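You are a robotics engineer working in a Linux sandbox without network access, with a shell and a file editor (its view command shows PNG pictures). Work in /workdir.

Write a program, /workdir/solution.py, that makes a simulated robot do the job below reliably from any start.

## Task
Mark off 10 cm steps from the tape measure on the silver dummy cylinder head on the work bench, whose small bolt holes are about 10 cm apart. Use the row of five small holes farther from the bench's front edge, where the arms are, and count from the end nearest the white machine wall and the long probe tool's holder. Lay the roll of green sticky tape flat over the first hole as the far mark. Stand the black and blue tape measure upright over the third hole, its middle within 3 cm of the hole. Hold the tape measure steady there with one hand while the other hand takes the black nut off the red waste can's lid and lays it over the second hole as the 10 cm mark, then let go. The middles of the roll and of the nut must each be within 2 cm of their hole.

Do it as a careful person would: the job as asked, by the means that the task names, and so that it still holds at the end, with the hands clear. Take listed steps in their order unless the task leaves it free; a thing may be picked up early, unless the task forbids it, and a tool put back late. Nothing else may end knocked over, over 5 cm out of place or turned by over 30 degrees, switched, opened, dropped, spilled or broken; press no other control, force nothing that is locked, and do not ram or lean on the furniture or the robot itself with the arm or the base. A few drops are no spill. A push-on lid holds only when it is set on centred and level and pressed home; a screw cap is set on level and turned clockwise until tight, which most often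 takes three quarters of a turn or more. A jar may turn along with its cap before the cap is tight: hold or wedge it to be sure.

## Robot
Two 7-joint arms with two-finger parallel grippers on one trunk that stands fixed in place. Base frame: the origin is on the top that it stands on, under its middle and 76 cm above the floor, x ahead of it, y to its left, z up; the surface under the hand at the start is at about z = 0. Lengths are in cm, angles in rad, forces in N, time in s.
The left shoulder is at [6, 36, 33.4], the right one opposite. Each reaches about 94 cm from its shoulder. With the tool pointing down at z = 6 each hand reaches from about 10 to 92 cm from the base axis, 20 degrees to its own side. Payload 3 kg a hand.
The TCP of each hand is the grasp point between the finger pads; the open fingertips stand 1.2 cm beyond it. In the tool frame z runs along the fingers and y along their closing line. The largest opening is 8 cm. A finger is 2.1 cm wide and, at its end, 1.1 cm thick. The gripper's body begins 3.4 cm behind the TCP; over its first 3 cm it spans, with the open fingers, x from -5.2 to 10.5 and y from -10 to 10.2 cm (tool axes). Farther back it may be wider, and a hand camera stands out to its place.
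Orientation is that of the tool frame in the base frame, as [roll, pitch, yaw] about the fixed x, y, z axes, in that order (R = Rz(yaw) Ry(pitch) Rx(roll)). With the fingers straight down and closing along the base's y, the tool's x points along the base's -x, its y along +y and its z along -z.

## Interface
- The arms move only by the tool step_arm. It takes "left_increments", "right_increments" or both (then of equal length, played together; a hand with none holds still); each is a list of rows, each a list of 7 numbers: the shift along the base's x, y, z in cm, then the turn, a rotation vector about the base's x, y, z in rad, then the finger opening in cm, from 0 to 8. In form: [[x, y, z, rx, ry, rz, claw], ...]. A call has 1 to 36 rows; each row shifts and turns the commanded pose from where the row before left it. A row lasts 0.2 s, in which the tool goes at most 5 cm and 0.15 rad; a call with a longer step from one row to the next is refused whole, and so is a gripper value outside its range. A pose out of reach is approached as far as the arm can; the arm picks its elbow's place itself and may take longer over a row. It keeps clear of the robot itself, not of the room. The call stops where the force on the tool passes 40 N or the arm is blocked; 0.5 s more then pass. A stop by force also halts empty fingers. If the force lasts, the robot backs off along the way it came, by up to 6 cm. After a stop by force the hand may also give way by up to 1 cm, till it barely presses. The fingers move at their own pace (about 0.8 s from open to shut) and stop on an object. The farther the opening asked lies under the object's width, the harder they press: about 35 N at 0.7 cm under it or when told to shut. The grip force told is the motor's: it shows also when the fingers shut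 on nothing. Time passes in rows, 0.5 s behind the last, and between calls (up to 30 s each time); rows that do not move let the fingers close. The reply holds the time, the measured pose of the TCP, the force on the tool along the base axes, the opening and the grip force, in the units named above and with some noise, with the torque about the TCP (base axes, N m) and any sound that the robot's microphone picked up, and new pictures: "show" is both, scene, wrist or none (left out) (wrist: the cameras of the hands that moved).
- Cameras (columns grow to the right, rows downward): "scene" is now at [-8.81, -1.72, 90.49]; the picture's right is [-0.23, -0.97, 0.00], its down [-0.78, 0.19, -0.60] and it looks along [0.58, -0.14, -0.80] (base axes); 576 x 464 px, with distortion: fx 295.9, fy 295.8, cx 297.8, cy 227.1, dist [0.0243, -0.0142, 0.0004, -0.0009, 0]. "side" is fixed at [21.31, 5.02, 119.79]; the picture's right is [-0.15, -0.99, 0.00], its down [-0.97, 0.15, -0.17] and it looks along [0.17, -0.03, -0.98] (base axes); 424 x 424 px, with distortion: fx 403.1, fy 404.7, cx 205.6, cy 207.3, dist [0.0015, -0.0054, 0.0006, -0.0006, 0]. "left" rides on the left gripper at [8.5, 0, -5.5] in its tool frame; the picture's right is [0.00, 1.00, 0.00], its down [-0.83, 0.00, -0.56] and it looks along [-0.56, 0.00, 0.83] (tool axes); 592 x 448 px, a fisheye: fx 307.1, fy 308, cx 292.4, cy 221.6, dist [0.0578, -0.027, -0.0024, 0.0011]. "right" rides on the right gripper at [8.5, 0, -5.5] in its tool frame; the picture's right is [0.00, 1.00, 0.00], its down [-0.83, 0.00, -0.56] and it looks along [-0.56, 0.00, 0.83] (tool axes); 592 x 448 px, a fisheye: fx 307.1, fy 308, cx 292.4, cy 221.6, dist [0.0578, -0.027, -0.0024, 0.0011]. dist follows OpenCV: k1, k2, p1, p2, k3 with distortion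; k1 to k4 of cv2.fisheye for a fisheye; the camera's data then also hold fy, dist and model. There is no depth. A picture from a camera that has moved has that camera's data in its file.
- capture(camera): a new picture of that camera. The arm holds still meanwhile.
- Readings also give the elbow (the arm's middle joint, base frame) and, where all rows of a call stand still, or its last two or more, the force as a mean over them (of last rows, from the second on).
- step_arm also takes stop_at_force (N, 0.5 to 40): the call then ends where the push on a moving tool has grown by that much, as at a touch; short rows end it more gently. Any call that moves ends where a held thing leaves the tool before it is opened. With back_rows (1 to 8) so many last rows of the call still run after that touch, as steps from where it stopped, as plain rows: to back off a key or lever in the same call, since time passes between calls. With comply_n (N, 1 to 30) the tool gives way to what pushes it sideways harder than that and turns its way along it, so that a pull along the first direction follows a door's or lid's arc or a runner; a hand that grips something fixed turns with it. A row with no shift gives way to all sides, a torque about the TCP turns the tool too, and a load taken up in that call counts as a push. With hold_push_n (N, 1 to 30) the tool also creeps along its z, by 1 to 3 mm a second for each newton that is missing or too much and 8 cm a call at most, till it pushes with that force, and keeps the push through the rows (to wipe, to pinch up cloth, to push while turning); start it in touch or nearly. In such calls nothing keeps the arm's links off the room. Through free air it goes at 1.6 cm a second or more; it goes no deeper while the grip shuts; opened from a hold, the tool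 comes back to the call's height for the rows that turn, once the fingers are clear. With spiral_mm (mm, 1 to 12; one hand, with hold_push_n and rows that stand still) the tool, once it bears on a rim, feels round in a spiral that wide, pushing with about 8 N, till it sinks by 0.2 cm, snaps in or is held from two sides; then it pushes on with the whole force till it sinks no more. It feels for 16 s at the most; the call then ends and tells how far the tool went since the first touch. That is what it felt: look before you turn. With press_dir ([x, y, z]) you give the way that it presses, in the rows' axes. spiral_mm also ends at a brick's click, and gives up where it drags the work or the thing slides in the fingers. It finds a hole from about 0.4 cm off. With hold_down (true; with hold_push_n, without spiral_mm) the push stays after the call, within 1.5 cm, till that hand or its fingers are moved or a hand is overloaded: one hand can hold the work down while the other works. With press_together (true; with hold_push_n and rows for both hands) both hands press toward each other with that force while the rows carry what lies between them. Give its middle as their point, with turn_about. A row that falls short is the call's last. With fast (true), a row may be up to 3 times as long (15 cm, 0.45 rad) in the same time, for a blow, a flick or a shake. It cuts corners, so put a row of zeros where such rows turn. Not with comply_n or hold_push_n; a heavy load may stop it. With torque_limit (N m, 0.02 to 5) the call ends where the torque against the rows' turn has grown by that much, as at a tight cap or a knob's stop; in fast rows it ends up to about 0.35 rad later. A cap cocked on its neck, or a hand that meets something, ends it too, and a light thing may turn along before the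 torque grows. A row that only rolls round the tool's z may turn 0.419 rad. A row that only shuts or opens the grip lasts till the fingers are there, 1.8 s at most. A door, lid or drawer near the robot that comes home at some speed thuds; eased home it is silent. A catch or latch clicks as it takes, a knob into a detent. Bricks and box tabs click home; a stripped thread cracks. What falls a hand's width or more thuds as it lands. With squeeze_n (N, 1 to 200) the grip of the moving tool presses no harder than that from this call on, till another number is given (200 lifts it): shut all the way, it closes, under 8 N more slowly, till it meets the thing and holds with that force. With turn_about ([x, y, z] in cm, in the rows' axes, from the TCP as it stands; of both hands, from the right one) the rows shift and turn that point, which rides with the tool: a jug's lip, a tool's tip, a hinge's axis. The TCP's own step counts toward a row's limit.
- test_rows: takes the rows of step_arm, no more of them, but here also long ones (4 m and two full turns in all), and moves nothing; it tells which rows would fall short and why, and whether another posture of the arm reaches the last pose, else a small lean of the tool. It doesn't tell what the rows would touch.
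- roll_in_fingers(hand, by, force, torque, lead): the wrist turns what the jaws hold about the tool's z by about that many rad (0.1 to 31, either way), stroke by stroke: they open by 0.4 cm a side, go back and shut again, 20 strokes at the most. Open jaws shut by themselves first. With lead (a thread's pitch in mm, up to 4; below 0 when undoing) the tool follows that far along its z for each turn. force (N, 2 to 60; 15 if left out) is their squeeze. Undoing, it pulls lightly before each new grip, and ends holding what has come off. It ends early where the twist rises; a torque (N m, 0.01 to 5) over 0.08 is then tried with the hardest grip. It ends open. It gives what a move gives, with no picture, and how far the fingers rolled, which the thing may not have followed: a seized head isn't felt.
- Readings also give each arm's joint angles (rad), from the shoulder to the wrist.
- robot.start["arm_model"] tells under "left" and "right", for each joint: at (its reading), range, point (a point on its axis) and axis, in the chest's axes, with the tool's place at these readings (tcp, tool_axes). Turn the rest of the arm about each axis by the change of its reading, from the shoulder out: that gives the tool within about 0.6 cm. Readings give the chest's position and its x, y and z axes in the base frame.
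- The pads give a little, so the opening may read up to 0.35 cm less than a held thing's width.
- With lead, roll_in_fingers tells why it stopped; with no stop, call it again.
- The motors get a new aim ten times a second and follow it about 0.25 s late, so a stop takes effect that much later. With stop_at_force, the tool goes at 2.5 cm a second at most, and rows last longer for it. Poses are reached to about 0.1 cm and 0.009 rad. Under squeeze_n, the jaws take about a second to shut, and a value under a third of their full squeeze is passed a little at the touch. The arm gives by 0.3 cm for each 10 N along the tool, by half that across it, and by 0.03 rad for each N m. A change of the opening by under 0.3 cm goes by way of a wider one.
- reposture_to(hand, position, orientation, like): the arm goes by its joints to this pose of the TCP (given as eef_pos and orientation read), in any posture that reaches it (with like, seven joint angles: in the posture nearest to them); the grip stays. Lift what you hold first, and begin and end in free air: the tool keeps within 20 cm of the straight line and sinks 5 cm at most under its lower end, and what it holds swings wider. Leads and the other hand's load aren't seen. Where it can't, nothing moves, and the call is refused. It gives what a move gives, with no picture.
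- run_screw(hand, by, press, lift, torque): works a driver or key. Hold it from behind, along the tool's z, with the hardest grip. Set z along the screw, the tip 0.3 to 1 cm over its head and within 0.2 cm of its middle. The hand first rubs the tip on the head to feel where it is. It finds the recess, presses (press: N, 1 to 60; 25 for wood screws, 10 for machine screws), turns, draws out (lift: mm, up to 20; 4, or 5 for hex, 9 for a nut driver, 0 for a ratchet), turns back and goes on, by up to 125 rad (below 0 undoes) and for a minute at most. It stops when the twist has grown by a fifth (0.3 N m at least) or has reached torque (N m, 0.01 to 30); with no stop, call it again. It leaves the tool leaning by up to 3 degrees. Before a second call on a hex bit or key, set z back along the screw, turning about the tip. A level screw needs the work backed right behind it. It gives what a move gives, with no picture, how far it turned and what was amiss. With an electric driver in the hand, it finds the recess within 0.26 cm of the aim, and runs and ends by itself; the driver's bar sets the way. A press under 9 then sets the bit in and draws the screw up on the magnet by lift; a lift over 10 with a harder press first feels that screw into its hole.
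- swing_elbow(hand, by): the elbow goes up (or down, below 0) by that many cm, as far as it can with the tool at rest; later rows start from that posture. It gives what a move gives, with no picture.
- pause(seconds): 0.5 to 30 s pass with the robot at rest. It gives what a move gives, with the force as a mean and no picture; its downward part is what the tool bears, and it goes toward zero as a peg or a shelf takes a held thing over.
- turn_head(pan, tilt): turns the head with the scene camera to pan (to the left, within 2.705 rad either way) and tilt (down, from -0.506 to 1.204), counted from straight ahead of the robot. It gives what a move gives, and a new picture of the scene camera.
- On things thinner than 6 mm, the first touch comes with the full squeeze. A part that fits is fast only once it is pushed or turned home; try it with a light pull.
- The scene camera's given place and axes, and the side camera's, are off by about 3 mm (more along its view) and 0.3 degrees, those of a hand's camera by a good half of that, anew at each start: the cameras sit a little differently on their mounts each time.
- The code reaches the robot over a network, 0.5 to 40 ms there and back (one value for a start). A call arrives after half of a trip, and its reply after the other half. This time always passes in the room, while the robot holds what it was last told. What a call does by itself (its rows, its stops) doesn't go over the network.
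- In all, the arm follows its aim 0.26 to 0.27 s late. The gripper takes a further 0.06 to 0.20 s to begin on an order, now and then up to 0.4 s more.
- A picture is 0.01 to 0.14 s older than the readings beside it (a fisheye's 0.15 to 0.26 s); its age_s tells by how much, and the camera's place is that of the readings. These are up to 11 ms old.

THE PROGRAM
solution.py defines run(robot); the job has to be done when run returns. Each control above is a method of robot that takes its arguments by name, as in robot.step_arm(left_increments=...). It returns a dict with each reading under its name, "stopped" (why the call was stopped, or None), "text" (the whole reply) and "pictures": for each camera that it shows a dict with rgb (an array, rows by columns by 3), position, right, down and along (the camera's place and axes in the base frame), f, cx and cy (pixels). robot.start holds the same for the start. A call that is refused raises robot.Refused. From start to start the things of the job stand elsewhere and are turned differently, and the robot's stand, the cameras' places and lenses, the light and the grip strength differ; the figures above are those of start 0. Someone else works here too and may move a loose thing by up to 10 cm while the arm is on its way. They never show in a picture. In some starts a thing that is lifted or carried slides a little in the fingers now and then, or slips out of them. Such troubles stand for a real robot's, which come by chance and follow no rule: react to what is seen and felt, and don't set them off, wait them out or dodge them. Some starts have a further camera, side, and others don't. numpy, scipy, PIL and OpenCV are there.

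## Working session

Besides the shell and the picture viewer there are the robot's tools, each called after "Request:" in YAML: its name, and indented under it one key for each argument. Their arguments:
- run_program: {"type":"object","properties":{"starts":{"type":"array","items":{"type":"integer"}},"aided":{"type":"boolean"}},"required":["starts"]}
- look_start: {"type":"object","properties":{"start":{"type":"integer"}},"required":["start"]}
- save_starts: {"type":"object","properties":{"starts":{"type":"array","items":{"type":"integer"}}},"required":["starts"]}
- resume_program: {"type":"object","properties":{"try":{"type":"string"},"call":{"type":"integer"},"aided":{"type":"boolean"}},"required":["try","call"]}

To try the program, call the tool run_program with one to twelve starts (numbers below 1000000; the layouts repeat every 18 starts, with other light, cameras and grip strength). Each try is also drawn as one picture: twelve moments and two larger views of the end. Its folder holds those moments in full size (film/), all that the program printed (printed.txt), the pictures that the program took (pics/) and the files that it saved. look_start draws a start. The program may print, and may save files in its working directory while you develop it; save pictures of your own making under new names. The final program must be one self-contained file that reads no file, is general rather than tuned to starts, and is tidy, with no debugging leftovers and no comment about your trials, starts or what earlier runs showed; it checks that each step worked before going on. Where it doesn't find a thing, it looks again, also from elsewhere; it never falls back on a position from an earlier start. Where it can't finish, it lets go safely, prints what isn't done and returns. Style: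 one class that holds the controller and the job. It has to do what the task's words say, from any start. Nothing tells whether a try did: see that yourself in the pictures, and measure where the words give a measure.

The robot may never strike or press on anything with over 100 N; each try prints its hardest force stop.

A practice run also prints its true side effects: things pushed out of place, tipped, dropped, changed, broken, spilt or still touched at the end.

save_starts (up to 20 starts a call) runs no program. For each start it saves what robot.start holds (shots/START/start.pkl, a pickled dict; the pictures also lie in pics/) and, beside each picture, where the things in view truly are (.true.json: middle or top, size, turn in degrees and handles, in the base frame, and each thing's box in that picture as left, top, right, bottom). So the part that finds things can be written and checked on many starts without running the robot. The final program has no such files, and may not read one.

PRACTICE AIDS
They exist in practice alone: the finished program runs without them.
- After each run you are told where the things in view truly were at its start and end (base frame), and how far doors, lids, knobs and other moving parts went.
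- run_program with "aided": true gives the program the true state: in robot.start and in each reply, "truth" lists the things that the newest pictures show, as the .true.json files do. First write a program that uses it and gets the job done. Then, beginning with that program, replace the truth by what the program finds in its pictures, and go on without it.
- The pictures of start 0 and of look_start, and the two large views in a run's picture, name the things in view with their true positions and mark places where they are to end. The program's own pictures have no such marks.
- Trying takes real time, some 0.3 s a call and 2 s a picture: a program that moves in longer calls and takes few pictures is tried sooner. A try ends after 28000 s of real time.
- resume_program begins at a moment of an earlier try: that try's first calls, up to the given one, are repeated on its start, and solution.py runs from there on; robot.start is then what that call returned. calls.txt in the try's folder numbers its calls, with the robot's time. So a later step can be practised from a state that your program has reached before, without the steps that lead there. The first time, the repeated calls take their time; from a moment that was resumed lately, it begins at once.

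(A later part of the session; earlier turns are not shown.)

```bash
cd /workdir && ls && cat mk.sh && wc -l src/*.py && cat src/a_head.py src/b_look.py src/b_models.py
```

```text
base.py
cam.py
dbg.py
fallen.py
kin.py
land.py
log.txt
m1.txt
m2.txt
mk.sh
mock.py
mont.py
nutmap.py
pick.py
pics
prof.py
res.sh
runs
shots
snaps.py
solution.py
src
src_v1
src_v2
src_v3
src_v4
src_v5
start0
t1.py
t10.py
t11.py
t12.py
t13.py
t14.py
t15.py
t16.py
t17.py
t18.py
t19.py
t2.py
t20.py
t21.py
t22.py
t23.py
t24.py
t25.py
t26.py
t27.py
t28.py
t29.py
t3.py
t4.py
t5.py
t6.py
t7.py
t8.py
t9.py
tab.py
v
vis.py
#!/bin/bash
# mk.sh dev|final|<extra file>
cd /workdir
core="src/a_head.py src/b_look.py src/b_models.py src/c_robot.py src/d_find.py src/e_job.py"
case $1 in
 dev) cat $core src/z_dev.py > solution.py;;
 final) cat $core src/f_run.py | grep -v "self.fits = " > solution.py;;
 *) cat $core src/z_dev.py src/$1.py > solution.py;;
esac
python3 -c "import ast;ast.parse(open('solution.py').read())"
  194 src/a_head.py
  147 src/b_look.py
  113 src/b_models.py
  341 src/c_robot.py
  134 src/d_find.py
  294 src/e_job.py
    4 src/f_run.py
   63 src/z_aided.py
   65 src/z_dev.py
   49 src/z_drop.py
   10 src/z_exp.py
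   24 src/z_fumble.py
   14 src/z_probe.py
 1452 total
"""Marks off 10 cm steps on the dummy cylinder head with the roll, the tape measure and the nut.

Lengths are in cm. A hand's pose is [x, y, z, yaw, lean, side], angles in degrees: with all three
at 0 the fingers point down and the hand's camera is on the robot's side; lean lowers the camera
and side tips the line on which the fingers close. A thing's place is its middle and its axes.
"""
from collections import namedtuple
from contextlib import suppress
from functools import reduce
from itertools import product

import cv2
import numpy as np
from scipy.spatial import ConvexHull
from scipy.spatial.distance import cdist
from scipy.spatial.transform import Rotation

HANDS = ("left", "right")
ROLL, TAPE, NUT = "roll", "tape measure", "nut"
HEAD, CAN, POT, SPONGE, BAR = "cylinder head", "waste can", "oil pot", "sponge", "setting bar"
DARK, BROWN, GREEN, BLUE, RED, CASE = range(6)
# The marks in the order of the task: the hole of each, and how far from it its middle may end.
HOLE_OF = {ROLL: 0, TAPE: 2, NUT: 1}
TOLERANCE = {ROLL: 2.0, TAPE: 3.0, NUT: 2.0}
TRIES, MOST_FAILURES, MOST_LOOKS, MOST_STEPS = 6, 9, 16, 60
HOVER, LIFT = 9.0, 2.5

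# The head: height of its plate, step of its holes, distance between its two rows, radii.
PLATE_Z, PITCH, ROW_GAP, BORE_R, HOLE_R = 11.4, 9.55, 9.5, 2.6, 0.63
# The waste can. Its lid is a dish with a flat floor.
CAN_R, LID_R, RIM_Z, DISH_Z, DISH_R, DISH_SLOPE = 8.3, 8.6, 28.9, 26.0, 2.5, 0.57
# Half sizes of the things along their own axes, z being up when they lie or stand as asked.
HALF = {ROLL: np.array([3.1, 3.1, 0.95]), TAPE: np.array([3.55, 1.6, 3.3]),
        NUT: np.array([0.92, 0.8, 0.4]), HEAD: np.array([0.0, 0.0, PLATE_Z]),
        CAN: np.array([CAN_R, CAN_R, 14.0]), POT: np.array([4.0, 4.0, 3.0]),
        SPONGE: np.array([5.0, 3.7, 1.6]), BAR: np.array([22.0, 2.0, 0.8])}

# What stands round the head, as boxes from its first hole: ahead (from, to), left (from, to), top.
WALL_AHEAD, WALL_LEFT = 25.2, 7.7
FURNITURE = np.array([
    (-14.7, 5.0, -44.0, 2.2, PLATE_Z),            # the head
    (-16.0, 6.3, -45.0, 4.0, 4.5),                # its base
    (5.0, 7.0, -6.6, 3.1, 12.7),                  # its clamps
    (-16.6, -14.7, -6.6, 3.1, 12.7),
    (5.0, 7.0, -39.0, -32.0, 12.7),
    (-16.6, -14.7, -39.0, -32.0, 12.7),
    (-20.5, -10.8, 5.9, 54.0, 14.0),              # the probe tool's holder
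    (-18.3, -12.8, 7.7, 52.4, 23.2),              # the probe tool, with its hoses
    (-17.8, -11.8, 10.4, 27.0, 26.5),
    (-17.8, -11.8, 27.0, 47.5, 29.3),
    (WALL_AHEAD, 90.0, WALL_LEFT, 90.0, 54.5),    # the white machine wall
    (-21.5, 90.0, 55.5, 120.0, 200.0),            # the wall on the left
    (-20.0, 10.0, -66.0, -45.0, 16.0),            # the head bolts and the control box
    (-20.0, 90.0, -120.0, -66.0, 200.0),          # the fence
    (13.0, 28.0, -66.0, -36.5, 4.2),              # the bins
])

# The hand in its tool frame: boxes (low corner, high corner, rounding) and balls (x, y, z, radius).
TIP, PAD, THROAT = 1.2, 0.5, 3.3
CAMERA = np.array([8.5, 0.0, -5.5])
HAND_BOXES = (((-2.2, -10.2, -5.8), (2.2, 10.2, -3.4), 1.2),
              ((-2.2, -10.2, -12.0), (2.2, 10.2, -7.0), 2.2))
HAND_FLANKS = [(x * back, y * side, z, 1.5) for x, y in ((3.7, 1.3), (3.7, 4.4), (3.3, 7.3), (1.9, 8.7))
               for back in (-1, 1) for side in (-1, 1) for z in (-5.4, -8.4)]
HAND_BALLS = ((8.8, -0.6, -6.2, 1.9), (8.8, 0.6, -6.2, 1.9), (6.2, 0, -7.5, 0.9), *HAND_FLANKS,
              (0, 0, -13.5, 4.6), (0, 0, -17, 4.6), (0, 0, -20.7, 4.8), (0, 0, -24.5, 4.6))
FINGER_TIP = ((-0.9, 0.0, -0.3), (0.9, 1.2, TIP), 0.1)
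FINGER_ROOT = ((-1.1, 0.8, -3.4), (1.1, 2.7, -1.6), 0.2)
# The forearm's balls: distance from the wrist toward the elbow, distance to the side, radius.
FOREARM = np.array([(0, 0, 5.4), (0, 4, 5.4), (0, 8, 5.4), (5, 9, 4), (10, 8.5, 4), (15, 6.5, 4.5),
                    (20, 2.5, 6), (24, 0, 6.3), (28, 0, 6.3), (32, 0, 6.3), (37, 0, 6.3)])
ARM_MARGIN = 0.7
ROOMY = 2.5
# Where each hand looks over the bench, its arm's postures there, and where it waits for the other.
REST = {"left": np.array([41.0, 16.0, 43.0, 0.0, -10.0, 0.0]),
        "right": np.array([41.0, -34.0, 42.0, 0.0, -10.0, 0.0])}
ELBOW_IN = {"left": (-0.5, -0.6, 0.77, 2.18, 0.43, 1.61, 0.11),
            "right": (-0.17, -0.55, 0.15, 2.35, 0.06, 1.51, -0.05)}
ELBOW_OUT = {"left": (0.3, -0.4, 0.15, 2.2, 0.13, 1.5, 0.42),
             "right": (0.45, -0.57, -0.33, 2.34, -0.17, 1.52, 0.21)}
ASIDE = {"left": np.array([42.0, 27.0, 55.0, 0.0, -10.0, 0.0]),
         "right": np.array([42.0, -45.0, 52.0, 0.0, -10.0, 0.0])}
DOWN = np.diag([-1.0, 1.0, -1.0])
AHEAD, LEFT, UP = np.eye(3)

Place = namedtuple("Place", "middle axes")
Choices = namedtuple("Choices", "costs poses hovers opening")
Load = namedtuple("Load", "thing place width")
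View = namedtuple("View", "position axes focal centre distortion maps")
Look = namedtuple("Look", "edges postures slack turn tip enough")
Grip = namedtuple("Grip", "lines opening leans twists slants sides tip")


class Trouble(Exception):
    """A step failed in a way that another try may mend."""


class GiveUp(Exception):
    """The job can't be finished."""


def spin(axis, angle):
    """The rotations about a unit axis by the angles, in rad."""
    cross = np.array([[0, -axis[2], axis[1]], [axis[2], 0, -axis[0]], [-axis[1], axis[0], 0]])
    angle = np.asarray(angle)[..., None, None]
    return np.eye(3) + np.sin(angle) * cross + (1 - np.cos(angle)) * (cross @ cross)


def turned(yaw):
    return spin(UP, np.radians(yaw))


def heading_of(axes):
    return np.degrees(np.arctan2(axes[1, 0], axes[0, 0]))


def usable_yaw(hand, yaw):
    """The same direction, within the full turn that suits the hand's wrist."""
    middle = 60 if hand == "right" else -60
    return (yaw - middle + 180) % 360 + middle - 180


def tool_axes(pose):
    yaw, lean, side = np.moveaxis(np.radians(pose[..., 3:]), -1, 0)
    return spin(UP, yaw) @ spin(AHEAD, side) @ spin(LEFT, -lean) @ DOWN


def pose_of(position, axes):
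    yaw, side, pitch = Rotation.from_matrix(axes @ DOWN).as_euler("ZXY", degrees=True)
    return np.array([*position, yaw, -pitch, side])


def shifted(pose, shift):
    return np.concatenate([pose[..., :3] + shift, pose[..., 3:]], axis=-1)


def backed(pose, distance):
    """The pose drawn back along the fingers."""
    return shifted(pose, -distance * tool_axes(pose)[..., 2])


def box_balls(low, high, radius):
    """Balls that line a box with rounded edges."""
    low, high = np.add(low, radius), np.subtract(high, radius)
    lines = [np.linspace(a, b, int(np.ceil((b - a) / 2.4)) + 1) for a, b in zip(low, high)]
    points = np.stack(np.meshgrid(*lines), -1).reshape(-1, 3)
    return np.c_[points, np.full(len(points), radius)]


def finger_balls(box, opening):
    one = box_balls(*box) + (0, opening / 2, 0, 0)
    return np.vstack([one, one * (1, -1, 1, 1)])


def with_radii(points, radii):
    return np.concatenate([points, np.broadcast_to(radii[:, None], (*points.shape[:-1], 1))], -1)


def carried(balls, pose):
    """Balls of the tool frame in the base frame, for one pose or many."""
    points = balls[:, :3] @ tool_axes(pose).swapaxes(-1, -2) + pose[..., None, :3]
    return with_radii(points, balls[:, 3])


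def outside(*excess):
    """Signed distance to a solid, from how far a point lies beyond each pair of its faces."""
    most = reduce(np.maximum, excess)
    return np.sqrt(sum(np.maximum(part, 0) ** 2 for part in excess)) + np.minimum(most, 0)


def apart(first, second):
    return float(np.linalg.norm(np.subtract(first[:2], second[:2])))


def combinations(*choices):
    return (column.ravel() for column in np.meshgrid(*choices))


def other_hand(hand):
    return HANDS[1 - HANDS.index(hand)]


def plain_ways(start, goal, sideways):
    """Ways of six poses: the straight one, and those that rise, cross and come down or in from a side."""
    yield np.linspace(start, goal, 6)
    lowest = max(start[2], goal[2])
    for height in (lowest, lowest + 4, max(lowest + 8, 35)):
        first = shifted(start, (height - start[2]) * UP)
        gates = [(height - goal[2]) * UP, *(np.c_[ring(12.0, 8), np.ones(8)] if sideways else ())]
        for gate, turned_by in product(gates, ((0, 0), (0.33, 0.67), (1, 1))):
            way = np.array([start, *np.linspace(first, shifted(goal, gate), 4), goal])
            way[2:4, 2] = way[[1, 4], 2]
            way[2:4, 3:] = start[3:] + np.outer(turned_by, goal[3:] - start[3:])
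            yield way


def ring(radius, count, middle=(0.0, 0.0), first=0.0):
    angles = np.radians(first) + np.arange(count) * 2 * np.pi / count
    return middle + radius * np.c_[np.cos(angles), np.sin(angles)]


def edge_table(points, first, second, lengths, colour, gains, probe=1.0):
    """Points on edges between two faces, with the contrast in one colour that each should show.

    The gains tell how much more of the colour lies on the first face's side where only that face,
    only the second, or both are seen. With no probe to either side, the colour itself counts.
    """
    lengths = lengths / np.linalg.norm(np.cross(first, second), axis=-1)
    rest = np.broadcast_to([colour, probe, 0, *gains], (len(points), 6))
    return np.c_[*np.broadcast_arrays(points, first, second), np.broadcast_to(lengths, len(points)), rest]


def patches(points, normals, colour, weight):
    """Points on a surface that should show the colour."""
    normals = np.broadcast_to(normals, points.shape)
    return edge_table(points, normals, np.cross(normals, (0.5, 0.7, 0.3)), weight, colour, (1, 0, 1), 0.0)


def loop(corners, height, colour, gains, pieces=1):
    """The edges round a level face that looks away from the thing's middle."""
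    steps = np.roll(corners, -1, 0) - corners
    lengths = np.linalg.norm(steps, axis=1)
    sides = np.c_[steps[:, ::-1] * (1, -1), 0 * lengths] / lengths[:, None]
    return np.vstack([edge_table(np.c_[corners + share * steps, height + 0 * lengths],
                                 np.copysign(1, height) * UP, sides, lengths / pieces, colour, gains)
                      for share in (np.arange(pieces) + 0.5) / pieces])


def painted(corners, heights, colour, gain=1.0, pieces=1):
    return np.vstack([loop(corners, height, colour, (gain, 0, gain), pieces) for height in heights])


def prism(corners, half, colour, gains=(1, -1, 0), pieces=1, uprights=2):
    """The edges of an upright prism."""
    sides = loop(corners, half, colour, gains)[:, 6:9]
    return np.vstack([loop(corners, height, colour, gains, pieces) for height in (half, -half)] + [
        edge_table(np.c_[corners, np.full(len(corners), (2 * share - 1) * half)],
                   np.roll(sides, 1, 0), sides, 2 * half / uprights, colour, (1, -1, 0))
        for share in (np.arange(uprights) + 0.5) / uprights])


def outline(corners, colour, step=1.0):
    """The edges of the convex solid round the corners, which show where they bound it."""
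    hull, parts = ConvexHull(corners), []
    for face, corner in np.ndindex(hull.neighbors.shape):
        other = hull.neighbors[face, corner]
        first, second = hull.equations[[face, other], :3]
        if face < other and first @ second < 0.9999:
            start, end = corners[np.delete(hull.simplices[face], corner)]
            length = np.linalg.norm(end - start)
            points = np.linspace(start, end, 2 * int(length / step) + 3)[1::2]
            parts.append(edge_table(points, first, second, length / len(points), colour, (1, -1, 0)))
    return np.vstack(parts)


def slab(corners, half):
    return np.vstack([np.c_[corners, np.full(len(corners), height)] for height in (half, -half)])


def placed(edges, axes, middle=(0.0, 0.0, 0.0)):
    return np.c_[edges[:, :3] @ axes.T + middle, edges[:, 3:6] @ axes.T, edges[:, 6:9] @ axes.T, edges[:, 9:]]


def colour_maps(rgb):
    """How dark, brown, green, blue and red each pixel is, in steps of about one plain contrast."""
    light = np.log(cv2.GaussianBlur(rgb.astype(np.float32), (0, 0), 0.7) + 8)
    red, green, blue = np.moveaxis(light, -1, 0)
    grey = np.ptp(light, axis=-1) < 0.25
    red, blue = (shade - np.median((shade - green)[grey]) for shade in (red, blue))
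    tints = [(red - blue - 0.1) / 0.08, (green - np.maximum(red, blue) - 0.22) / 0.1,
             (blue - np.maximum(red, green) - 0.17) / 0.1, (red - green - 0.14) / 0.07]
    tints = np.clip(tints, -1.5, 1.5)
    labels = np.zeros(grey.shape, np.uint8)
    for border in cv2.findContours(np.uint8(tints[2] > 0), cv2.RETR_EXTERNAL, cv2.CHAIN_APPROX_SIMPLE)[0]:
        cv2.fillConvexPoly(labels, cv2.convexHull(border), 1)
    tints[2][(cv2.erode(labels, np.ones((3, 3))) > 0) & (tints[0] < 0.5)] = 1.5
    return np.array([-(red + green) / 0.7, *tints, cv2.morphologyEx(np.maximum(tints[0], tints[2] - 0.3), cv2.MORPH_CLOSE, np.ones((5, 5)))])


def pixels(view, points):
    """Column and row of points given in a fisheye camera's own axes."""
    x, y, z = np.moveaxis(points, -1, 0)
    radius = np.hypot(x, y) + 1e-6
    angle = np.arctan2(radius, z)
    scale = angle * np.polyval([*view.distortion[::-1], 1], np.minimum(angle, 1.4) ** 2) / radius
    return view.focal[0] * scale * x + view.centre[0], view.focal[1] * scale * y + view.centre[1]


def match(view, edges, middles, axes, slack):
    """For each place, how well the picture shows the edges there, from -1 to 1."""
    points, first, second = edges[:, :3], edges[:, 3:6], edges[:, 6:9]
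    lengths, colours, probe, gains = edges[:, 9], edges[:, 10], edges[:, 11], edges[:, 12:]
    rays = (view.position - middles)[:, None] @ axes - points
    distances = np.linalg.norm(rays, axis=-1)
    faces, others = (np.einsum("pek,ek->pe", rays, normals) / distances for normals in (first, second))
    across = faces[..., None] * second - others[..., None] * first
    size = np.linalg.norm(across, axis=-1) + 1e-6
    weights = gains[np.arange(len(edges)), (faces > 0) + 2 * (others > 0)] * lengths * size
    weights *= np.where(gains[:, 2] != 0, 1, np.clip(3 * faces, 0, 1))
    across *= (probe * np.maximum(slack, 1.1 * distances / view.focal[0]) / size)[..., None]
    _, height, width = view.maps.shape
    shades = []
    for probes in (points - across, points + across):
        columns, rows = pixels(view, (probes @ axes.swapaxes(1, 2) + (middles - view.position)[:, None])
                               @ view.axes)
        rows = np.clip(rows, 0, height - 2) + colours * height
        shades.append(cv2.remap(view.maps.reshape(-1, width), columns.astype(np.float32),
                                rows.astype(np.float32), cv2.INTER_LINEAR, borderValue=np.nan))
    contrast = np.nan_to_num(np.tanh(shades[0] - probe * shades[1]))
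    return (weights * contrast).sum(1) / (abs(weights).sum(1) + 1e-6)


def climb(merit, spread, rounds, count):
    """Finds the change with the most merit by narrowing a cloud that spans the rows of spread."""
    random, mean, shape = np.random.default_rng(0), np.zeros(len(spread)), np.eye(len(spread))
    for step in range(rounds):
        changes = random.multivariate_normal(mean, shape, count, method="eigh")
        changes[0] = mean
        best = changes[np.argsort(-merit(changes @ spread, step / (rounds - 1)))[:count // 6]]
        shape = 0.35 * shape + 0.65 * (best - mean).T @ (best - mean) / len(best)
        mean = best.mean(0)
    return mean @ spread


def fit(view, look, place, loose):
    """Slides and turns a place till the picture shows the thing best. Returns its match and the place.

    A loose place may also come nearer to the camera or go farther, and tip if the thing can.
    """
    def changed(changes):
        return place.middle + changes[..., :3], Rotation.from_rotvec(changes[..., 3:]).as_matrix() @ place.axes

    def merit(changes, late):
        return match(view, look.edges, *changed(changes), look.slack * max(1 - 1.3 * late, 0.15))

    spread = np.diag([look.slack, look.slack, 0, 0, 0, look.turn])
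    if loose:
        spread[2, :3] = 0.08 * (view.position - place.middle)
        spread[3, 3] = spread[4, 4] = look.tip
    change = climb(merit, spread, 18 if loose else 12, 120 if loose else 60)
    return match(view, look.edges, *changed(change[None]), 0.15 * look.slack)[0], Place(*changed(change))


def tape_measure_edges():
    """A round-topped brown case with a blue disc on each face and a blue button."""
    case = np.vstack([ring(3.55, 20, (0.06, -0.3))[:11], [(-3.45, -3.37), (3.6, -3.37)]])
    band = np.delete(loop(case, 0.0, BROWN, (0, 0, 0)), [2, 3], 0)
    solid = np.vstack([slab(case, 1.41), slab(ring(2.62, 10, (-0.12, 0.12)), 1.85)])
    faces = np.vstack([outline(solid, CASE, step=1.5),
                       painted(ring(2.86, 20, (-0.12, 0.12)), (1.74, -1.74), BLUE),
                       patches(band[:, :3], band[:, 6:9], BROWN, band[:, 9] / 2)])
    button = painted(ring(1.0, 8), [3.62], BLUE, gain=2)
    return np.vstack([placed(faces, spin(AHEAD, np.pi / 2)), placed(button, spin(LEFT, np.radians(40)))])


def head_edges():
    """Four bores between two rows of five small holes, from the first hole."""
    bores = [ring(BORE_R, 16, (-ROW_GAP / 2, -PITCH * (step + 0.5))) for step in range(4)]
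    holes = [ring(HOLE_R, 6, (-row, -PITCH * step)) for row in (0, ROW_GAP) for step in range(5)]
    return np.vstack([painted(circle, [0.0], DARK) for circle in bores + holes])


def rests(yaws, *tips):
    """Axes turned to each yaw, after being tipped by each rotation vector, in degrees."""
    return [turned(yaw) @ Rotation.from_rotvec(tip, degrees=True).as_matrix()
            for tip in tips or [(0, 0, 0)] for yaw in yaws]


LOOKS = {
    ROLL: Look(np.vstack([prism(ring(3.11, 24), 0.9, GREEN), painted(ring(2.12, 16), (0.9, -0.9), GREEN, -1)]),
               rests([0]) + rests(range(0, 180, 20), (90, 0, 0)), slack=0.6, turn=0.2, tip=0.3, enough=0.55),
    TAPE: Look(tape_measure_edges(),
               rests(range(0, 360, 20), (0, 0, 0), (90, 0, 0), (-90, 0, 0)),
               slack=0.8, turn=0.2, tip=0.3, enough=0.5),
    NUT: Look(np.vstack([prism(ring(0.89, 6, first=30), 0.38, DARK, (0.6, -1, -0.6), pieces=4),
                         loop(ring(0.45, 6, first=30), 0.38, DARK, (1.3, 0, 0.5), pieces=3)]),
              rests((0, 20, 40)), slack=0.3, turn=0.3, tip=0, enough=0.5),
    HEAD: Look(head_edges(), rests(range(-12, 13, 4)), slack=1.0, turn=0.03, tip=0, enough=0.84),
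    CAN: Look(np.vstack([prism(ring(CAN_R, 32), 14.0, RED, (0, -1, 0), uprights=8),
                         loop(ring(8.5, 32), 12.3, RED, (0, 0, -1)), loop(ring(8.5, 32), 14.2, BROWN, (1, 0, 0))]),
              rests([0]), slack=1.2, turn=0, tip=0, enough=0.35),
    POT: Look(np.vstack([prism(ring(4.0, 24), 3.0, DARK),
                         placed(painted(ring(3.5, 24), [0.0], DARK, -3), np.eye(3), -2.8 * UP)]),
              rests([0]), slack=0.7, turn=0, tip=0, enough=0.33),
    SPONGE: Look(prism(np.array([(4.8, -3.5), (4.8, 3.5), (-4.8, 3.5), (-4.8, -3.5)]), 1.6, GREEN, pieces=6),
                 rests(range(0, 180, 20)), slack=0.8, turn=0.2, tip=0, enough=0.42),
    BAR: Look(painted(np.array([(22, -2), (22, 2), (-22, 2), (-22, -2)]), (0.8, -0.8), DARK, -1, pieces=24),
              rests(range(78, 103, 3)), slack=0.9, turn=0.03, tip=0, enough=0.55),
}


def extent(thing, direction):
    """How far the thing reaches from its middle in a direction given in its own axes."""
    if thing == HEAD:
        return PLATE_Z
    return (direction @ LOOKS[thing].edges[:, :3].T).max(-1)


def round_lines(count, first, width, play):
    return np.c_[ring(1.0, count, first=first), np.tile((0.0, width, play, 0.0), (count, 1))]


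# How each mark is handled. A line is one along which the fingers may close, in the thing's axes,
# with its width there, how far the pads may sit off its middle, and a cost. Twists and slants turn
# the fingers off that line. A side is one that may be up when the thing is set down, with a cost,
# and tip is how far off level it may then come down and still settle.
EITHER_SIDE = np.array([(0, 0, 1, 0), (0, 0, -1, 0)])
GRIPS = {
    ROLL: Grip(round_lines(36, 0, 6.1, 0.6), opening=8.0, leans=range(-45, 46, 5), twists=[0],
               slants=[0], sides=EITHER_SIDE, tip=40),
    TAPE: Grip(np.array([(0, 1, 0, 3.2, 1.8, 0), (0, -1, 0, 3.2, 1.8, 0), (1, 0, 0, 7.0, 0.4, 2),
                         (-1, 0, 0, 7.0, 0.4, 2), (0, 0, 1, 6.6, 0.6, 2), (0, 0, -1, 6.6, 0.6, 2)]),
               opening=8.0, leans=range(-55, 56, 5), twists=[0], slants=(0, -8, 8, -16, 16),
               sides=np.array([(0, 0, 1, 0), (0, 1, 0, 6), (0, -1, 0, 6)]), tip=12),
    NUT: Grip(round_lines(6, 30, 1.55, 0.35), opening=3.0, leans=range(-44, 37, 8),
              twists=(0, -8, 8, -16, 16, -23, 23), slants=[0], sides=EITHER_SIDE, tip=16),
}


def landing_leans(thing, axes):
    """From a thing's axes in the tool frame: the lean that turns each side up, and its cost."""
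    sides = GRIPS[thing].sides
    x, y, z = np.moveaxis(axes @ sides[:, :3].T, -2, 0)
    leans = np.degrees(np.arctan2(-x, -z))
    return leans, np.where((abs(y) < 0.6) & (abs(leans) < 50 + GRIPS[thing].tip), sides[:, 3], np.inf)


def load_of(thing, place, pose):
    """The load that the fingers make of a thing as they close and square it between them."""
    tool, lines = tool_axes(pose), GRIPS[thing].lines
    axes = tool.T @ place.axes
    line = lines[np.argmax(lines[:, :3] @ axes[1])]
    squaring = Rotation.from_rotvec(np.cross(axes @ line[:3], LEFT)).as_matrix()
    return Load(thing, Place((place.middle - pose[:3]) @ tool * (1, 0, 1), squaring @ axes), line[3])


def place_of(load, pose):
    tool = tool_axes(pose)
    return Place(pose[:3] + tool @ load.place.middle, tool @ load.place.axes)


def has_moved(thing, before, now, leeway):
    """Tells whether a thing is shifted or turned so far that its grip has to be chosen anew."""
    lines = GRIPS[thing].lines[:, :3]
    agreement = (lines @ before.axes.T @ now.axes @ lines.T).max(1).min()
    return (np.linalg.norm(now.middle - before.middle) > leeway * min(0.6 * HALF[thing][0], 1.0)
            or agreement < np.cos(leeway * np.radians(12)))


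def parting(load):
    """The opening that sets a load free."""
    return min(8.0, load.width + min(load.width, 3.0))
```

```bash
cd /workdir && cat src/c_robot.py src/d_find.py
```

```text
class Marker:
    """The controller of both arms and the marking job."""

    def __init__(self, robot):
        self.robot = robot
        self.troubles = (Trouble, robot.Refused)
        self.state = dict(robot.start)
        self.arms = {hand: self.read_arm(robot.start, hand) for hand in HANDS}
        self.aim = {hand: self.measured(hand) for hand in HANDS}
        self.claw = {hand: 8.0 for hand in HANDS}
        self.shell = np.vstack([box_balls(*box) for box in HAND_BOXES] + [HAND_BALLS])
        self.head = None          # the first hole; x across the rows, y along them to the left
        self.can = None
        self.seen = {}            # thing: its place when last seen
        self.clues = {}           # thing: the point where it was last known to be
        self.held = {}            # hand: its load, whose place is in the tool frame
        self.unlaid = set(HOLE_OF)
        self.steadying = False    # whether the right hand holds the tape measure steady
        self.inspected = False
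        self.failures = 0         # steps that have failed since a thing was last gripped
        self.mover = "right"
        self.attempt = None       # the pose that the present step hangs on
        self.shunned = []         # poses that did not serve

    # ---- Moving ----

    def measured(self, hand):
        axes = Rotation.from_euler("xyz", self.state[hand + "_orientation"]).as_matrix()
        pose = pose_of(self.state[hand + "_eef_pos"], axes)
        pose[3] = usable_yaw(hand, pose[3])
        return pose

    def joints(self, hand):
        return np.array(self.state[hand + "_joint angles"], float)

    def opening(self, hand):
        return self.state[hand + "_gripper_width"]

    def rows(self, hand, poses):
        rows = []
        for before, after in zip([self.aim[hand], *poses], poses):
            turn = Rotation.from_matrix(tool_axes(after) @ tool_axes(before).T).as_rotvec()
            rows.append(np.r_[after[:3] - before[:3], turn, self.claw[hand]].tolist())
        return rows

    def play(self, hand, poses, **options):
        """Takes the hand through the poses, one to a row. Tells why it was stopped, or None."""
        self.mover = hand
        for first in range(0, len(poses), 36):
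            part = poses[first:first + 36]
            reply = self.robot.step_arm(**{hand + "_increments": self.rows(hand, part)}, **options)
            self.state.update(reply)
            self.aim[hand] = self.measured(hand) if reply["stopped"] else part[-1]
            self.check_load(hand)
            if reply["stopped"]:
                return reply["stopped"]
        return None

    def check_load(self, hand):
        if hand in self.held and self.opening(hand) < 0.5 * self.held[hand].width:
            thing = self.held.pop(hand).thing
            self.clues[thing], self.attempt = self.aim[hand][:3], None
            raise Trouble(f"the {thing} slipped out of the {hand} hand")

    def move(self, hand, *way, pace=3.5):
        """Goes smoothly through the poses, at most pace cm to a row, and comes to rest."""
        poses, start = [], self.aim[hand]
        for goal in way:
            span = max(np.linalg.norm(goal[:3] - start[:3]) / pace,
                       np.linalg.norm(goal[3:] - start[3:]) / 6.0)
            if span > 1e-3:
                share = np.linspace(0, 1, int(1.5 * span) + 3)[1:]
                poses += [start + (goal - start) * s * s * (3 - 2 * s) for s in share]
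            start = goal
        stopped = self.play(hand, poses + [start] * 2)
        if stopped:
            raise Trouble(f"the {hand} arm {stopped}")
        if np.linalg.norm(self.measured(hand)[:3] - start[:3]) > 0.8:
            self.aim[hand] = self.measured(hand)
            raise Trouble(f"the {hand} hand fell short of its goal")

    def feel(self, hand, goal, pace=0.12, force=3.0):
        """Creeps to the pose and stops at a touch. Tells whether there was one."""
        start = self.aim[hand]
        count = int(np.linalg.norm(goal[:3] - start[:3]) / pace) + 1
        poses = [start + (goal - start) * s for s in np.linspace(0, 1, count + 1)[1:]]
        return self.play(hand, poses, stop_at_force=force) is not None

    def set_claw(self, hand, opening):
        if opening != self.claw[hand]:
            self.claw[hand] = float(opening)
            self.play(hand, [self.aim[hand]] * 3)

    def travel(self, hand, goal):
        if abs(goal - self.aim[hand]).max() < 0.5:
            return
        way = self.route(hand, goal)
        if way is None:
            raise Trouble(f"the {hand} hand has no clear way")
        self.move(hand, *way)

    def rest(self, hand, posture):
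        """Takes the open hand to its place over the bench and the arm into a posture."""
        self.travel(hand, REST[hand])
        self.set_claw(hand, 8.0)
        self.state.update(self.robot.reposture_to(
            hand=hand, position=self.state[hand + "_eef_pos"],
            orientation=self.state[hand + "_orientation"], like=list(posture)))
        self.aim[hand] = self.measured(hand)

    def free_hands(self):
        return [hand for hand in HANDS
                if hand not in self.held and not (self.steadying and hand == "right")]

    # ---- Keeping clear ----

    @staticmethod
    def read_arm(start, hand):
        model, chest = start["arm_model"][hand], np.array(start["chest axes"], float)
        axes = np.array(model["axis"]) @ chest
        return {"at": np.array(model["at"]), "range": np.array(model["range"]).T,
                "points": np.array(model["point"]) @ chest + start["chest position"],
                "axes": axes / np.linalg.norm(axes, axis=1, keepdims=True),
                "tcp": np.array(model["tcp"]) @ chest + start["chest position"],
                "tool": (np.array(model["tool_axes"]) @ chest).T}

    def chain(self, hand, joints):
        """For each posture: the points and axes of the arm's joints, and the place of its tool."""
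        arm, points, axes = self.arms[hand], [], []
        turn, shift = np.tile(np.eye(3), (len(joints), 1, 1)), 0.0
        for point, axis, angle in zip(arm["points"], arm["axes"], (joints - arm["at"]).T):
            points.append(turn @ point + shift)
            axes.append(turn @ axis)
            turn = turn @ spin(axis, angle)
            shift = points[-1] - turn @ point
        return np.stack(points, 1), np.stack(axes, 1), turn @ arm["tcp"] + shift, turn @ arm["tool"]

    def follow(self, hand, joints, poses):
        """The postures for nearby poses with the least joint motion, and which are in reach."""
        wanted, (low, high) = tool_axes(poses), self.arms[hand]["range"]
        for _ in range(3):
            points, axes, tcp, tool = self.chain(hand, joints)
            error = np.c_[(poses[:, :3] - tcp) / 100, np.cross(tool, wanted, axis=1).sum(2) / 2]
            jacobian = np.concatenate([np.cross(axes, tcp[:, None] - points) / 100, axes], 2)
            square = jacobian.swapaxes(1, 2) @ jacobian + 1e-5 * np.eye(6)
            step = jacobian @ np.linalg.solve(square, error[..., None])
            joints = np.clip(joints + step[..., 0], low + 0.02, high - 0.02)
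        return joints, np.abs(error).max(1) < 1e-3

    def joint_room(self, hand, joints):
        low, high = self.arms[hand]["range"]
        return np.minimum(joints - low, high - joints).min(1)

    def hand_balls(self, hand, opening=None, tips=True):
        """The hand and what it holds, in the tool frame."""
        opening = self.claw[hand] if opening is None else opening
        if hand in self.held and tips:
            opening = self.held[hand].width
        balls = [self.shell, finger_balls(FINGER_ROOT, opening)]
        if tips:
            balls.append(finger_balls(FINGER_TIP, opening))
            if hand in self.held:
                thing, (middle, axes), _ = self.held[hand]
                load = box_balls(-HALF[thing], HALF[thing], 0.3)
                balls.append(with_radii(load[:, :3] @ axes.T + middle, load[:, 3]))
        return np.vstack(balls)

    def arm_balls(self, hand, joints):
        points, axes, tcp, tool = self.chain(hand, joints)
        wrist, elbow = points[:, 4:5], points[:, 3:4]
        along = axes[:, 4:5] * np.sign((axes[:, 4:5] * (elbow - wrist)).sum(2, keepdims=True))
        side = axes[:, 5:6] * (1 if hand == "right" else -1)
        middles = [wrist + FOREARM[:, :1] * along + FOREARM[:, 1:2] * side,
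                   elbow + np.array([[-6], [0], [6]]) * axes[:, 3:4],
                   elbow + np.array([[0.25], [0.5]]) * (points[:, 1:2] - elbow),
                   (wrist + (tcp - 20.7 * tool[..., 2])[:, None]) / 2]
        radii = np.r_[FOREARM[:, 2], [6.3] * 5, 5.2] + ARM_MARGIN
        return with_radii(np.concatenate(middles, 1), radii)

    def other_arm(self, hand):
        other = other_hand(hand)
        return np.vstack([carried(self.hand_balls(other), self.aim[other]),
                          self.arm_balls(other, self.joints(other)[None])[0]])

    def dish(self, points):
        """Height of the lid's dish under the points."""
        radius = np.linalg.norm(points[..., :2] - self.can, axis=-1)
        return np.minimum(DISH_Z + DISH_SLOPE * np.maximum(radius - DISH_R, 0), RIM_Z)

    def floor_under(self, points):
        """Height of the surface under the points."""
        floor = np.zeros(points.shape[:-1])
        for thing in {BAR, SPONGE} & set(self.seen):
            middle, axes = self.seen[thing]
            over = (abs((points - middle) @ axes) < HALF[thing])[..., :2].all(-1)
            floor = np.where(over, 2 * HALF[thing][2], floor)
        if self.head is not None:
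            u, v, _ = np.moveaxis((points - self.head.middle) @ self.head.axes, -1, 0)
            near, far, right, left, top = FURNITURE[0]
            floor = np.where((near < u) & (u < far) & (right < v) & (v < left), top, floor)
        if self.can is not None:
            over_lid = np.linalg.norm(points[..., :2] - self.can, axis=-1) < LID_R
            floor = np.where(over_lid, self.dish(points), floor)
        return floor

    def fall_risk(self, points):
        """How hard a thing that fell from each point would land, and how hard to get at it would be."""
        floor = self.floor_under(points)
        fall = points[..., 2] - floor
        cramped = np.clip(5.5 - self.room_gaps(points + (5.5 - fall)[..., None] * UP), 0, 4)
        over_bores = (points - self.head.middle) @ self.head.axes[:, 0] < -1
        return 0.03 * fall + 0.1 * cramped ** 2 + (floor == PLATE_Z) * (0.15 * fall + 1.6 * over_bores)

    def room_gaps(self, points, ignore=None):
        """The distance from each point to the bench and all on it but one thing."""
        x, y, z = np.moveaxis(points, -1, 0)
        gaps = [z]
        if self.head is not None:
            u, v, _ = np.moveaxis((points - self.head.middle) @ self.head.axes, -1, 0)
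            gaps += [outside(np.maximum(near - u, u - far), np.maximum(right - v, v - left), z - top)
                     for near, far, right, left, top in FURNITURE]
        if self.can is not None:
            u, v = x - self.can[0], y - self.can[1]
            radius = np.hypot(u, v)
            gaps.append(outside(radius - LID_R - 0.2, z - self.dish(points)))
            ears = outside(abs(u) - 3.0, abs(v) - LID_R - 2.4, abs(z - 25.5) - 3.4)
            gaps.append(np.maximum(ears, LID_R - radius))
        for thing, (middle, axes) in self.seen.items():
            if thing != ignore:
                u, v, w = np.moveaxis(abs((points - middle) @ axes), -1, 0)
                a, b, c = HALF[thing]
                gaps.append(outside(np.hypot(u, v) - a, w - c) if thing in (ROLL, POT)
                            else outside(u - a, v - b, w - c))
        return reduce(np.minimum, gaps)

    def clearance(self, balls, other, ignore=None):
        """For each set of balls, the least distance to the room and to the other arm."""
        points = balls[..., :3]
        gaps = self.room_gaps(points, ignore)
        if other is not None:
            between = (cdist(points.reshape(-1, 3), other[:, :3]) - other[:, 3]).min(1)
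            gaps = np.minimum(gaps, between.reshape(gaps.shape))
        return (gaps - balls[..., 3]).min(-1)

    def sweep(self, hand, ways, joints, balls=None, other=None, ignore=None):
        """For each way: its least gap, how cramped it is in all, and the posture at its end."""
        least, cramp = np.full(len(ways), np.inf), np.zeros(len(ways))
        joints = np.broadcast_to(joints, (len(ways), 7))
        for start, goal in zip(ways.swapaxes(0, 1), ways.swapaxes(0, 1)[1:]):
            lengths = np.linalg.norm((goal - start) / (1, 1, 1, 4, 4, 4), axis=1)
            count = int(lengths.max() / 2.5) + 1
            for step in range(count + 1):
                poses = start + (goal - start) * step / count
                joints, reached = self.follow(hand, joints, poses)
                gaps = np.where(reached, 1.0 + 20 * self.joint_room(hand, joints), -5.0)
                if balls is not None:
                    body = np.concatenate([carried(balls, poses), self.arm_balls(hand, joints)], 1)
                    gaps = np.minimum(gaps, self.clearance(body, other, ignore))
                least = np.minimum(least, gaps)
                cost = np.maximum(ROOMY - gaps, 0) ** 2
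                if hand in self.held:
                    cost += self.fall_risk(poses[:, :3])
                cramp += cost * lengths / count * (1 if 0 < step < count else 0.5)
        return least, cramp, joints

    def in_reach(self, hand, way):
        """Asks the robot whether it can take the hand along the way."""
        reply = self.robot.test_rows(**{hand + "_increments": self.rows(hand, way)})
        return "every row is in reach" in reply["text"]

    def route(self, hand, goal, balls=None, then=()):
        """A short, low way to the goal with room to spare, or None."""
        def judged(ways):
            gaps, cramp, _ = self.sweep(hand, ways, joints, balls, other)
            length = np.linalg.norm(np.diff(ways, axis=1) / (1, 1, 1, 4, 4, 4), axis=2).sum(1)
            return cramp + 50 * np.maximum(1 - gaps, 0) + 0.05 * length, gaps, cramp

        start = shifted(self.aim[hand], (hand in self.held) * LIFT * UP)
        joints, other = self.joints(hand), self.other_arm(hand)
        balls = self.hand_balls(hand) if balls is None else balls
        ways = np.array(list(plain_ways(start, goal, sideways=hand in self.held)))
        costs, gaps, cramp = judged(ways)
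        best = costs.argmin()
        way, gap = ways[best], gaps[best]
        if cramp[best] > 3 or gap < 1.2:
            nudges = np.zeros((16, 6, 6))
            nudges[:, 1:5, :4] = np.eye(16).reshape(16, 4, 4) * (4, 4, 3, 12)
            bend = climb(lambda bends, _: -judged(way + bends.reshape(-1, 6, 6))[0],
                         nudges.reshape(16, -1), rounds=12, count=72)
            ways = np.array([way, way + bend.reshape(6, 6)])
            costs, gaps, _ = judged(ways)
            way, gap = ways[costs.argmin()], gaps[costs.argmin()]
        now = self.sweep(hand, np.array([[start, start]]), joints, balls, other)[0][0]
        if gap > min(0.3, now - 0.15) and self.in_reach(hand, [*way, *then]):
            return way
        return None

    def rate(self, hand, thing, choices, start, joints, other):
        """The best choice that leaves room for the arm: its cost, its index and a posture near it."""
        costs, poses, hovers, opening = choices
        costs = costs + 0.003 * abs(poses[:, 3] - start[3])
        for pose in self.shunned:
            costs = costs + 2.0 * (np.linalg.norm((poses - pose) / (3, 3, 3, 25, 15, 15), axis=1) < 1)
        body, tips = self.hand_balls(hand, opening, tips=False), finger_balls(FINGER_TIP, opening)
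        best = (np.inf, None, None)
        for part in np.array_split(np.argsort(costs), len(costs) // 120 + 1):
            part = part[costs[part] < best[0] - 0.1]
            if not len(part):
                break
            tip_gaps = self.clearance(carried(tips, shifted(poses[part], 0.6 * UP)), other, thing)
            gaps = self.clearance(carried(body, poses[part]), other, thing)
            least = costs[part] + 2 * np.maximum(0.6 - tip_gaps, 0)
            hopeful = (tip_gaps > 0.2) & (least + self.tightness(gaps) < best[0] - 0.1)
            part, least = part[hopeful], least[hopeful]
            if len(part):
                ways = np.stack(np.broadcast_arrays(start, hovers[part]), 1)
                reach, _, postures = self.sweep(hand, ways, joints)
                ways = np.stack([hovers[part], poses[part], backed(poses[part], HOVER)], 1)
                gaps, _, postures = self.sweep(hand, ways, postures, body, other, thing)
                rates = least + self.tightness(np.minimum(gaps, reach))
                if rates.min() < best[0]:
                    best = (rates.min(), part[rates.argmin()], postures[rates.argmin()])
        return best

    @staticmethod
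    def tightness(gaps):
        return np.where(gaps > 0.1, 1.5 * np.maximum(1 - gaps, 0) + 0.5 * np.maximum(ROOMY - gaps, 0), np.inf)

    def choose(self, hand, thing, choices):
        """The best pose at the thing that the hand can get to, and the way to hover over it."""
        for _ in range(3):
            _, index, _ = self.rate(hand, thing, choices, self.aim[hand], self.joints(hand),
                                    self.other_arm(hand))
            if index is None:
                break
            self.attempt = pose = choices.poses[index]
            way = self.route(hand, choices.hovers[index], self.hand_balls(hand, choices.opening), [pose])
            if way is not None:
                return pose, way
            self.shunned.append(pose)
        raise Trouble(f"the {hand} hand has no room at the {thing}")

    # ---- Seeing ----

    def look(self, hand):
        """A view through the hand's camera, blanked where it shows the hand itself."""
        picture = self.robot.capture(camera=hand)["pictures"][hand]
        position = np.array(picture["position"])
        axes = np.array([picture["right"], picture["down"], picture["along"]]).T
        view = View(position, axes, (picture["f"], picture["fy"]), (picture["cx"], picture["cy"]),
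                    picture["dist"], colour_maps(picture["rgb"]))
        hidden = np.ones(view.maps.shape[1:], np.uint8)
        hidden[2:int(picture["cy"] + picture["fy"] / 2), 2:-2] = 0
        balls = np.vstack([finger_balls(box, self.opening(hand)) for box in (FINGER_TIP, FINGER_ROOT)])
        for side in (-1, 1):
            finger = carried(balls[side * balls[:, 1] > 0], self.measured(hand))[:, :3]
            hull = cv2.convexHull(np.int32(np.column_stack(pixels(view, (finger - position) @ axes))))
            cv2.fillConvexPoly(hidden, hull, 1)
            cv2.polylines(hidden, [hull], True, 1, 30)
        view.maps[:, hidden > 0] = np.nan
        return view

    def in_view(self, view, points):
        """Which points show in the picture, with neither the head nor the can before them."""
        columns, rows = np.clip(pixels(view, (points - view.position) @ view.axes), 0,
                                np.array(view.maps.shape)[2:0:-1, None] - 1).astype(int)
        lines = points + np.linspace(0.03, 0.9, 20)[:, None, None] * (view.position - points)
        return np.isfinite(view.maps[0, rows, columns]) & (lines[..., 2] > self.floor_under(lines)).all(0)

    def guesses(self, thing, view, around, reach):
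        """The few resting places near a point at which the picture looks most like the thing."""
        edges, postures, slack = LOOKS[thing][:3]
        steps = np.arange(-reach, reach, 1.5 * slack)
        spots = np.stack(np.meshgrid(around[0] + steps, around[1] + steps, 0.0), -1).reshape(-1, 3)
        spots[:, 2] = self.floor_under(spots)
        spots = spots[(spots[:, 0] > 15) & self.in_view(view, spots + 2 * HALF[thing][2] * UP)]
        if not len(spots):
            return
        lifts = [extent(thing, -axes[2]) * UP for axes in postures]
        scores = np.array([match(view, edges[::1 + len(edges) // 80], spots + lift, axes[None], slack)
                           for axes, lift in zip(postures, lifts)])
        for _ in range(8):
            posture, spot = np.unravel_index(scores.argmax(), scores.shape)
            yield Place(spots[spot] + lifts[posture], postures[posture])
            near = np.linalg.norm(spots - spots[spot], axis=1) < 4 * slack
            scores[:, near] -= 0.06
            scores[posture, near] = -1

    def find(self, thing, view, around, reach):
        """Notes and returns the place where the view shows the thing near a point, or None."""
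        def fitted(place, loose):
            score, place = fit(view, LOOKS[thing], place, loose)
            if loose:
                foot = place.middle - extent(thing, -place.axes[2]) * UP
                sunk, afloat = self.floor_under(foot) - foot[2], self.room_gaps(foot)
                score -= 0.04 + 0.2 * max(sunk - 0.3, 0) + 0.1 * max(afloat - 0.3, 0)
            if thing == TAPE:
                score -= 0.15 * abs(place.axes[2, 0]) + 0.03 * (1 - place.axes[2, 2])
            if last and apart(place.middle, last[0].middle) < 1.5:
                score += 0.04
            return score, place

        last = [self.seen.pop(thing)] if thing in self.seen else []
        fits = sorted((fitted(place, loose) for place in [*last, *self.guesses(thing, view, around, reach)]
                       for loose in range(1 + (thing in HOLE_OF))), key=lambda found: -found[0])
        if thing in HOLE_OF:
            fits += [fitted(place, True) for _, place in fits[:3]]
        self.fits = sorted(fits, key=lambda found: -found[0])
        score, place = max(fits, key=lambda found: found[0], default=(0, None))
        if score > LOOKS[thing].enough:
            self.seen[thing], self.clues[thing] = place, place.middle
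        return self.seen.get(thing)

    def sight(self, thing, hand):
        """Looks again at a thing that was last seen near the hand."""
        return self.find(thing, self.look(hand), self.seen[thing].middle, 12)

    def lookouts(self, thing, hand, spot, distance):
        """Poses from which the hand's camera sees a spot at a slant."""
        yaw, lean, farther = combinations(np.arange(0, 360, 20), (-20, -6, 6, 18), (0, 4, 8))
        poses = np.c_[np.tile(spot, (len(yaw), 1)), usable_yaw(hand, yaw), lean, 0 * yaw]
        poses = backed(poses, distance + farther[:, None])
        cameras = poses[:, :3] + tool_axes(poses) @ CAMERA
        lines = spot + np.linspace(0.15, 0.9, 12)[:, None, None] * (cameras - spot)
        blind = self.room_gaps(lines, thing).min(0) < 0.5
        return Choices(0.02 * abs(lean - 6) + 0.1 * farther + 3 * blind, poses, poses, self.claw[hand])

    def look_at(self, thing, spot, distance):
        """A view of a spot by the nearest free hand that can get there, or None."""
        for hand in sorted(self.free_hands(), key=lambda hand: apart(self.aim[hand], spot)):
            with suppress(Trouble):
                self.move(hand, *self.choose(hand, thing, self.lookouts(thing, hand, spot, distance))[1])
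                self.set_claw(hand, 8.0)
                return self.look(hand)
        return None

    def search(self, thing):
        """Looks for a thing from place after place, outward from where it was last known to be."""
        distance, reach = 8 + 4 * HALF[thing][0], 9 + 3 * HALF[thing][0]
        clue = self.clues.get(thing, self.hole(thing) + 15 * AHEAD)
        spots = np.column_stack([*combinations(*[np.arange(-90, 91, 3)] * 2, 0)]) + clue
        spots[:, 2] = self.floor_under(spots) + HALF[thing][2]
        spots = spots[(abs(spots[:, 0] - 47) < 27) & (self.room_gaps(spots + 5 * UP) > 0)]
        odds = 1 / (1 + (np.linalg.norm((spots - clue)[:, :2], axis=1) / 6) ** 3)
        for _ in range(MOST_LOOKS):
            spot = spots[odds.argmax()]
            view = self.look_at(thing, spot, distance)
            offsets = np.linalg.norm(spots - spot, axis=1)
            odds[offsets < 5] *= 0.7 if view else 0.05
            if view:
                if self.find(thing, view, spot, reach):
                    return
                odds[(offsets < reach) & self.in_view(view, spots)] *= 0.15
                self.shunned.append(self.attempt)
        raise GiveUp(f"the {thing} is nowhere to be seen")

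    def survey(self):
        """Finds the head, the can and the things round them from high over the bench."""
        views = {}
        for hand in HANDS:
            self.rest(hand, ELBOW_IN[hand])
        for shift in ((0, 0, 0), (0, 8, 2), (0, -10, 2), (5, 0, 6)):
            for hand, things in (("left", (CAN, POT, SPONGE, ROLL)), ("right", (HEAD, BAR, TAPE))):
                missing = [thing for thing in things if thing not in self.seen]
                if missing:
                    self.travel(hand, shifted(REST[hand], shift))
                    views[hand] = self.look(hand)
                for thing in missing:
                    self.find(thing, views[hand], self.aim[hand], 40)
        for thing in (HEAD, CAN):
            if thing not in self.seen:
                raise GiveUp(f"the {thing} is nowhere to be seen")
        self.head, self.can = self.seen.pop(HEAD), self.seen.pop(CAN).middle[:2]
        self.clues[NUT] = np.r_[self.can, DISH_Z]
        self.find(NUT, views["left"], self.can, LID_R)
```

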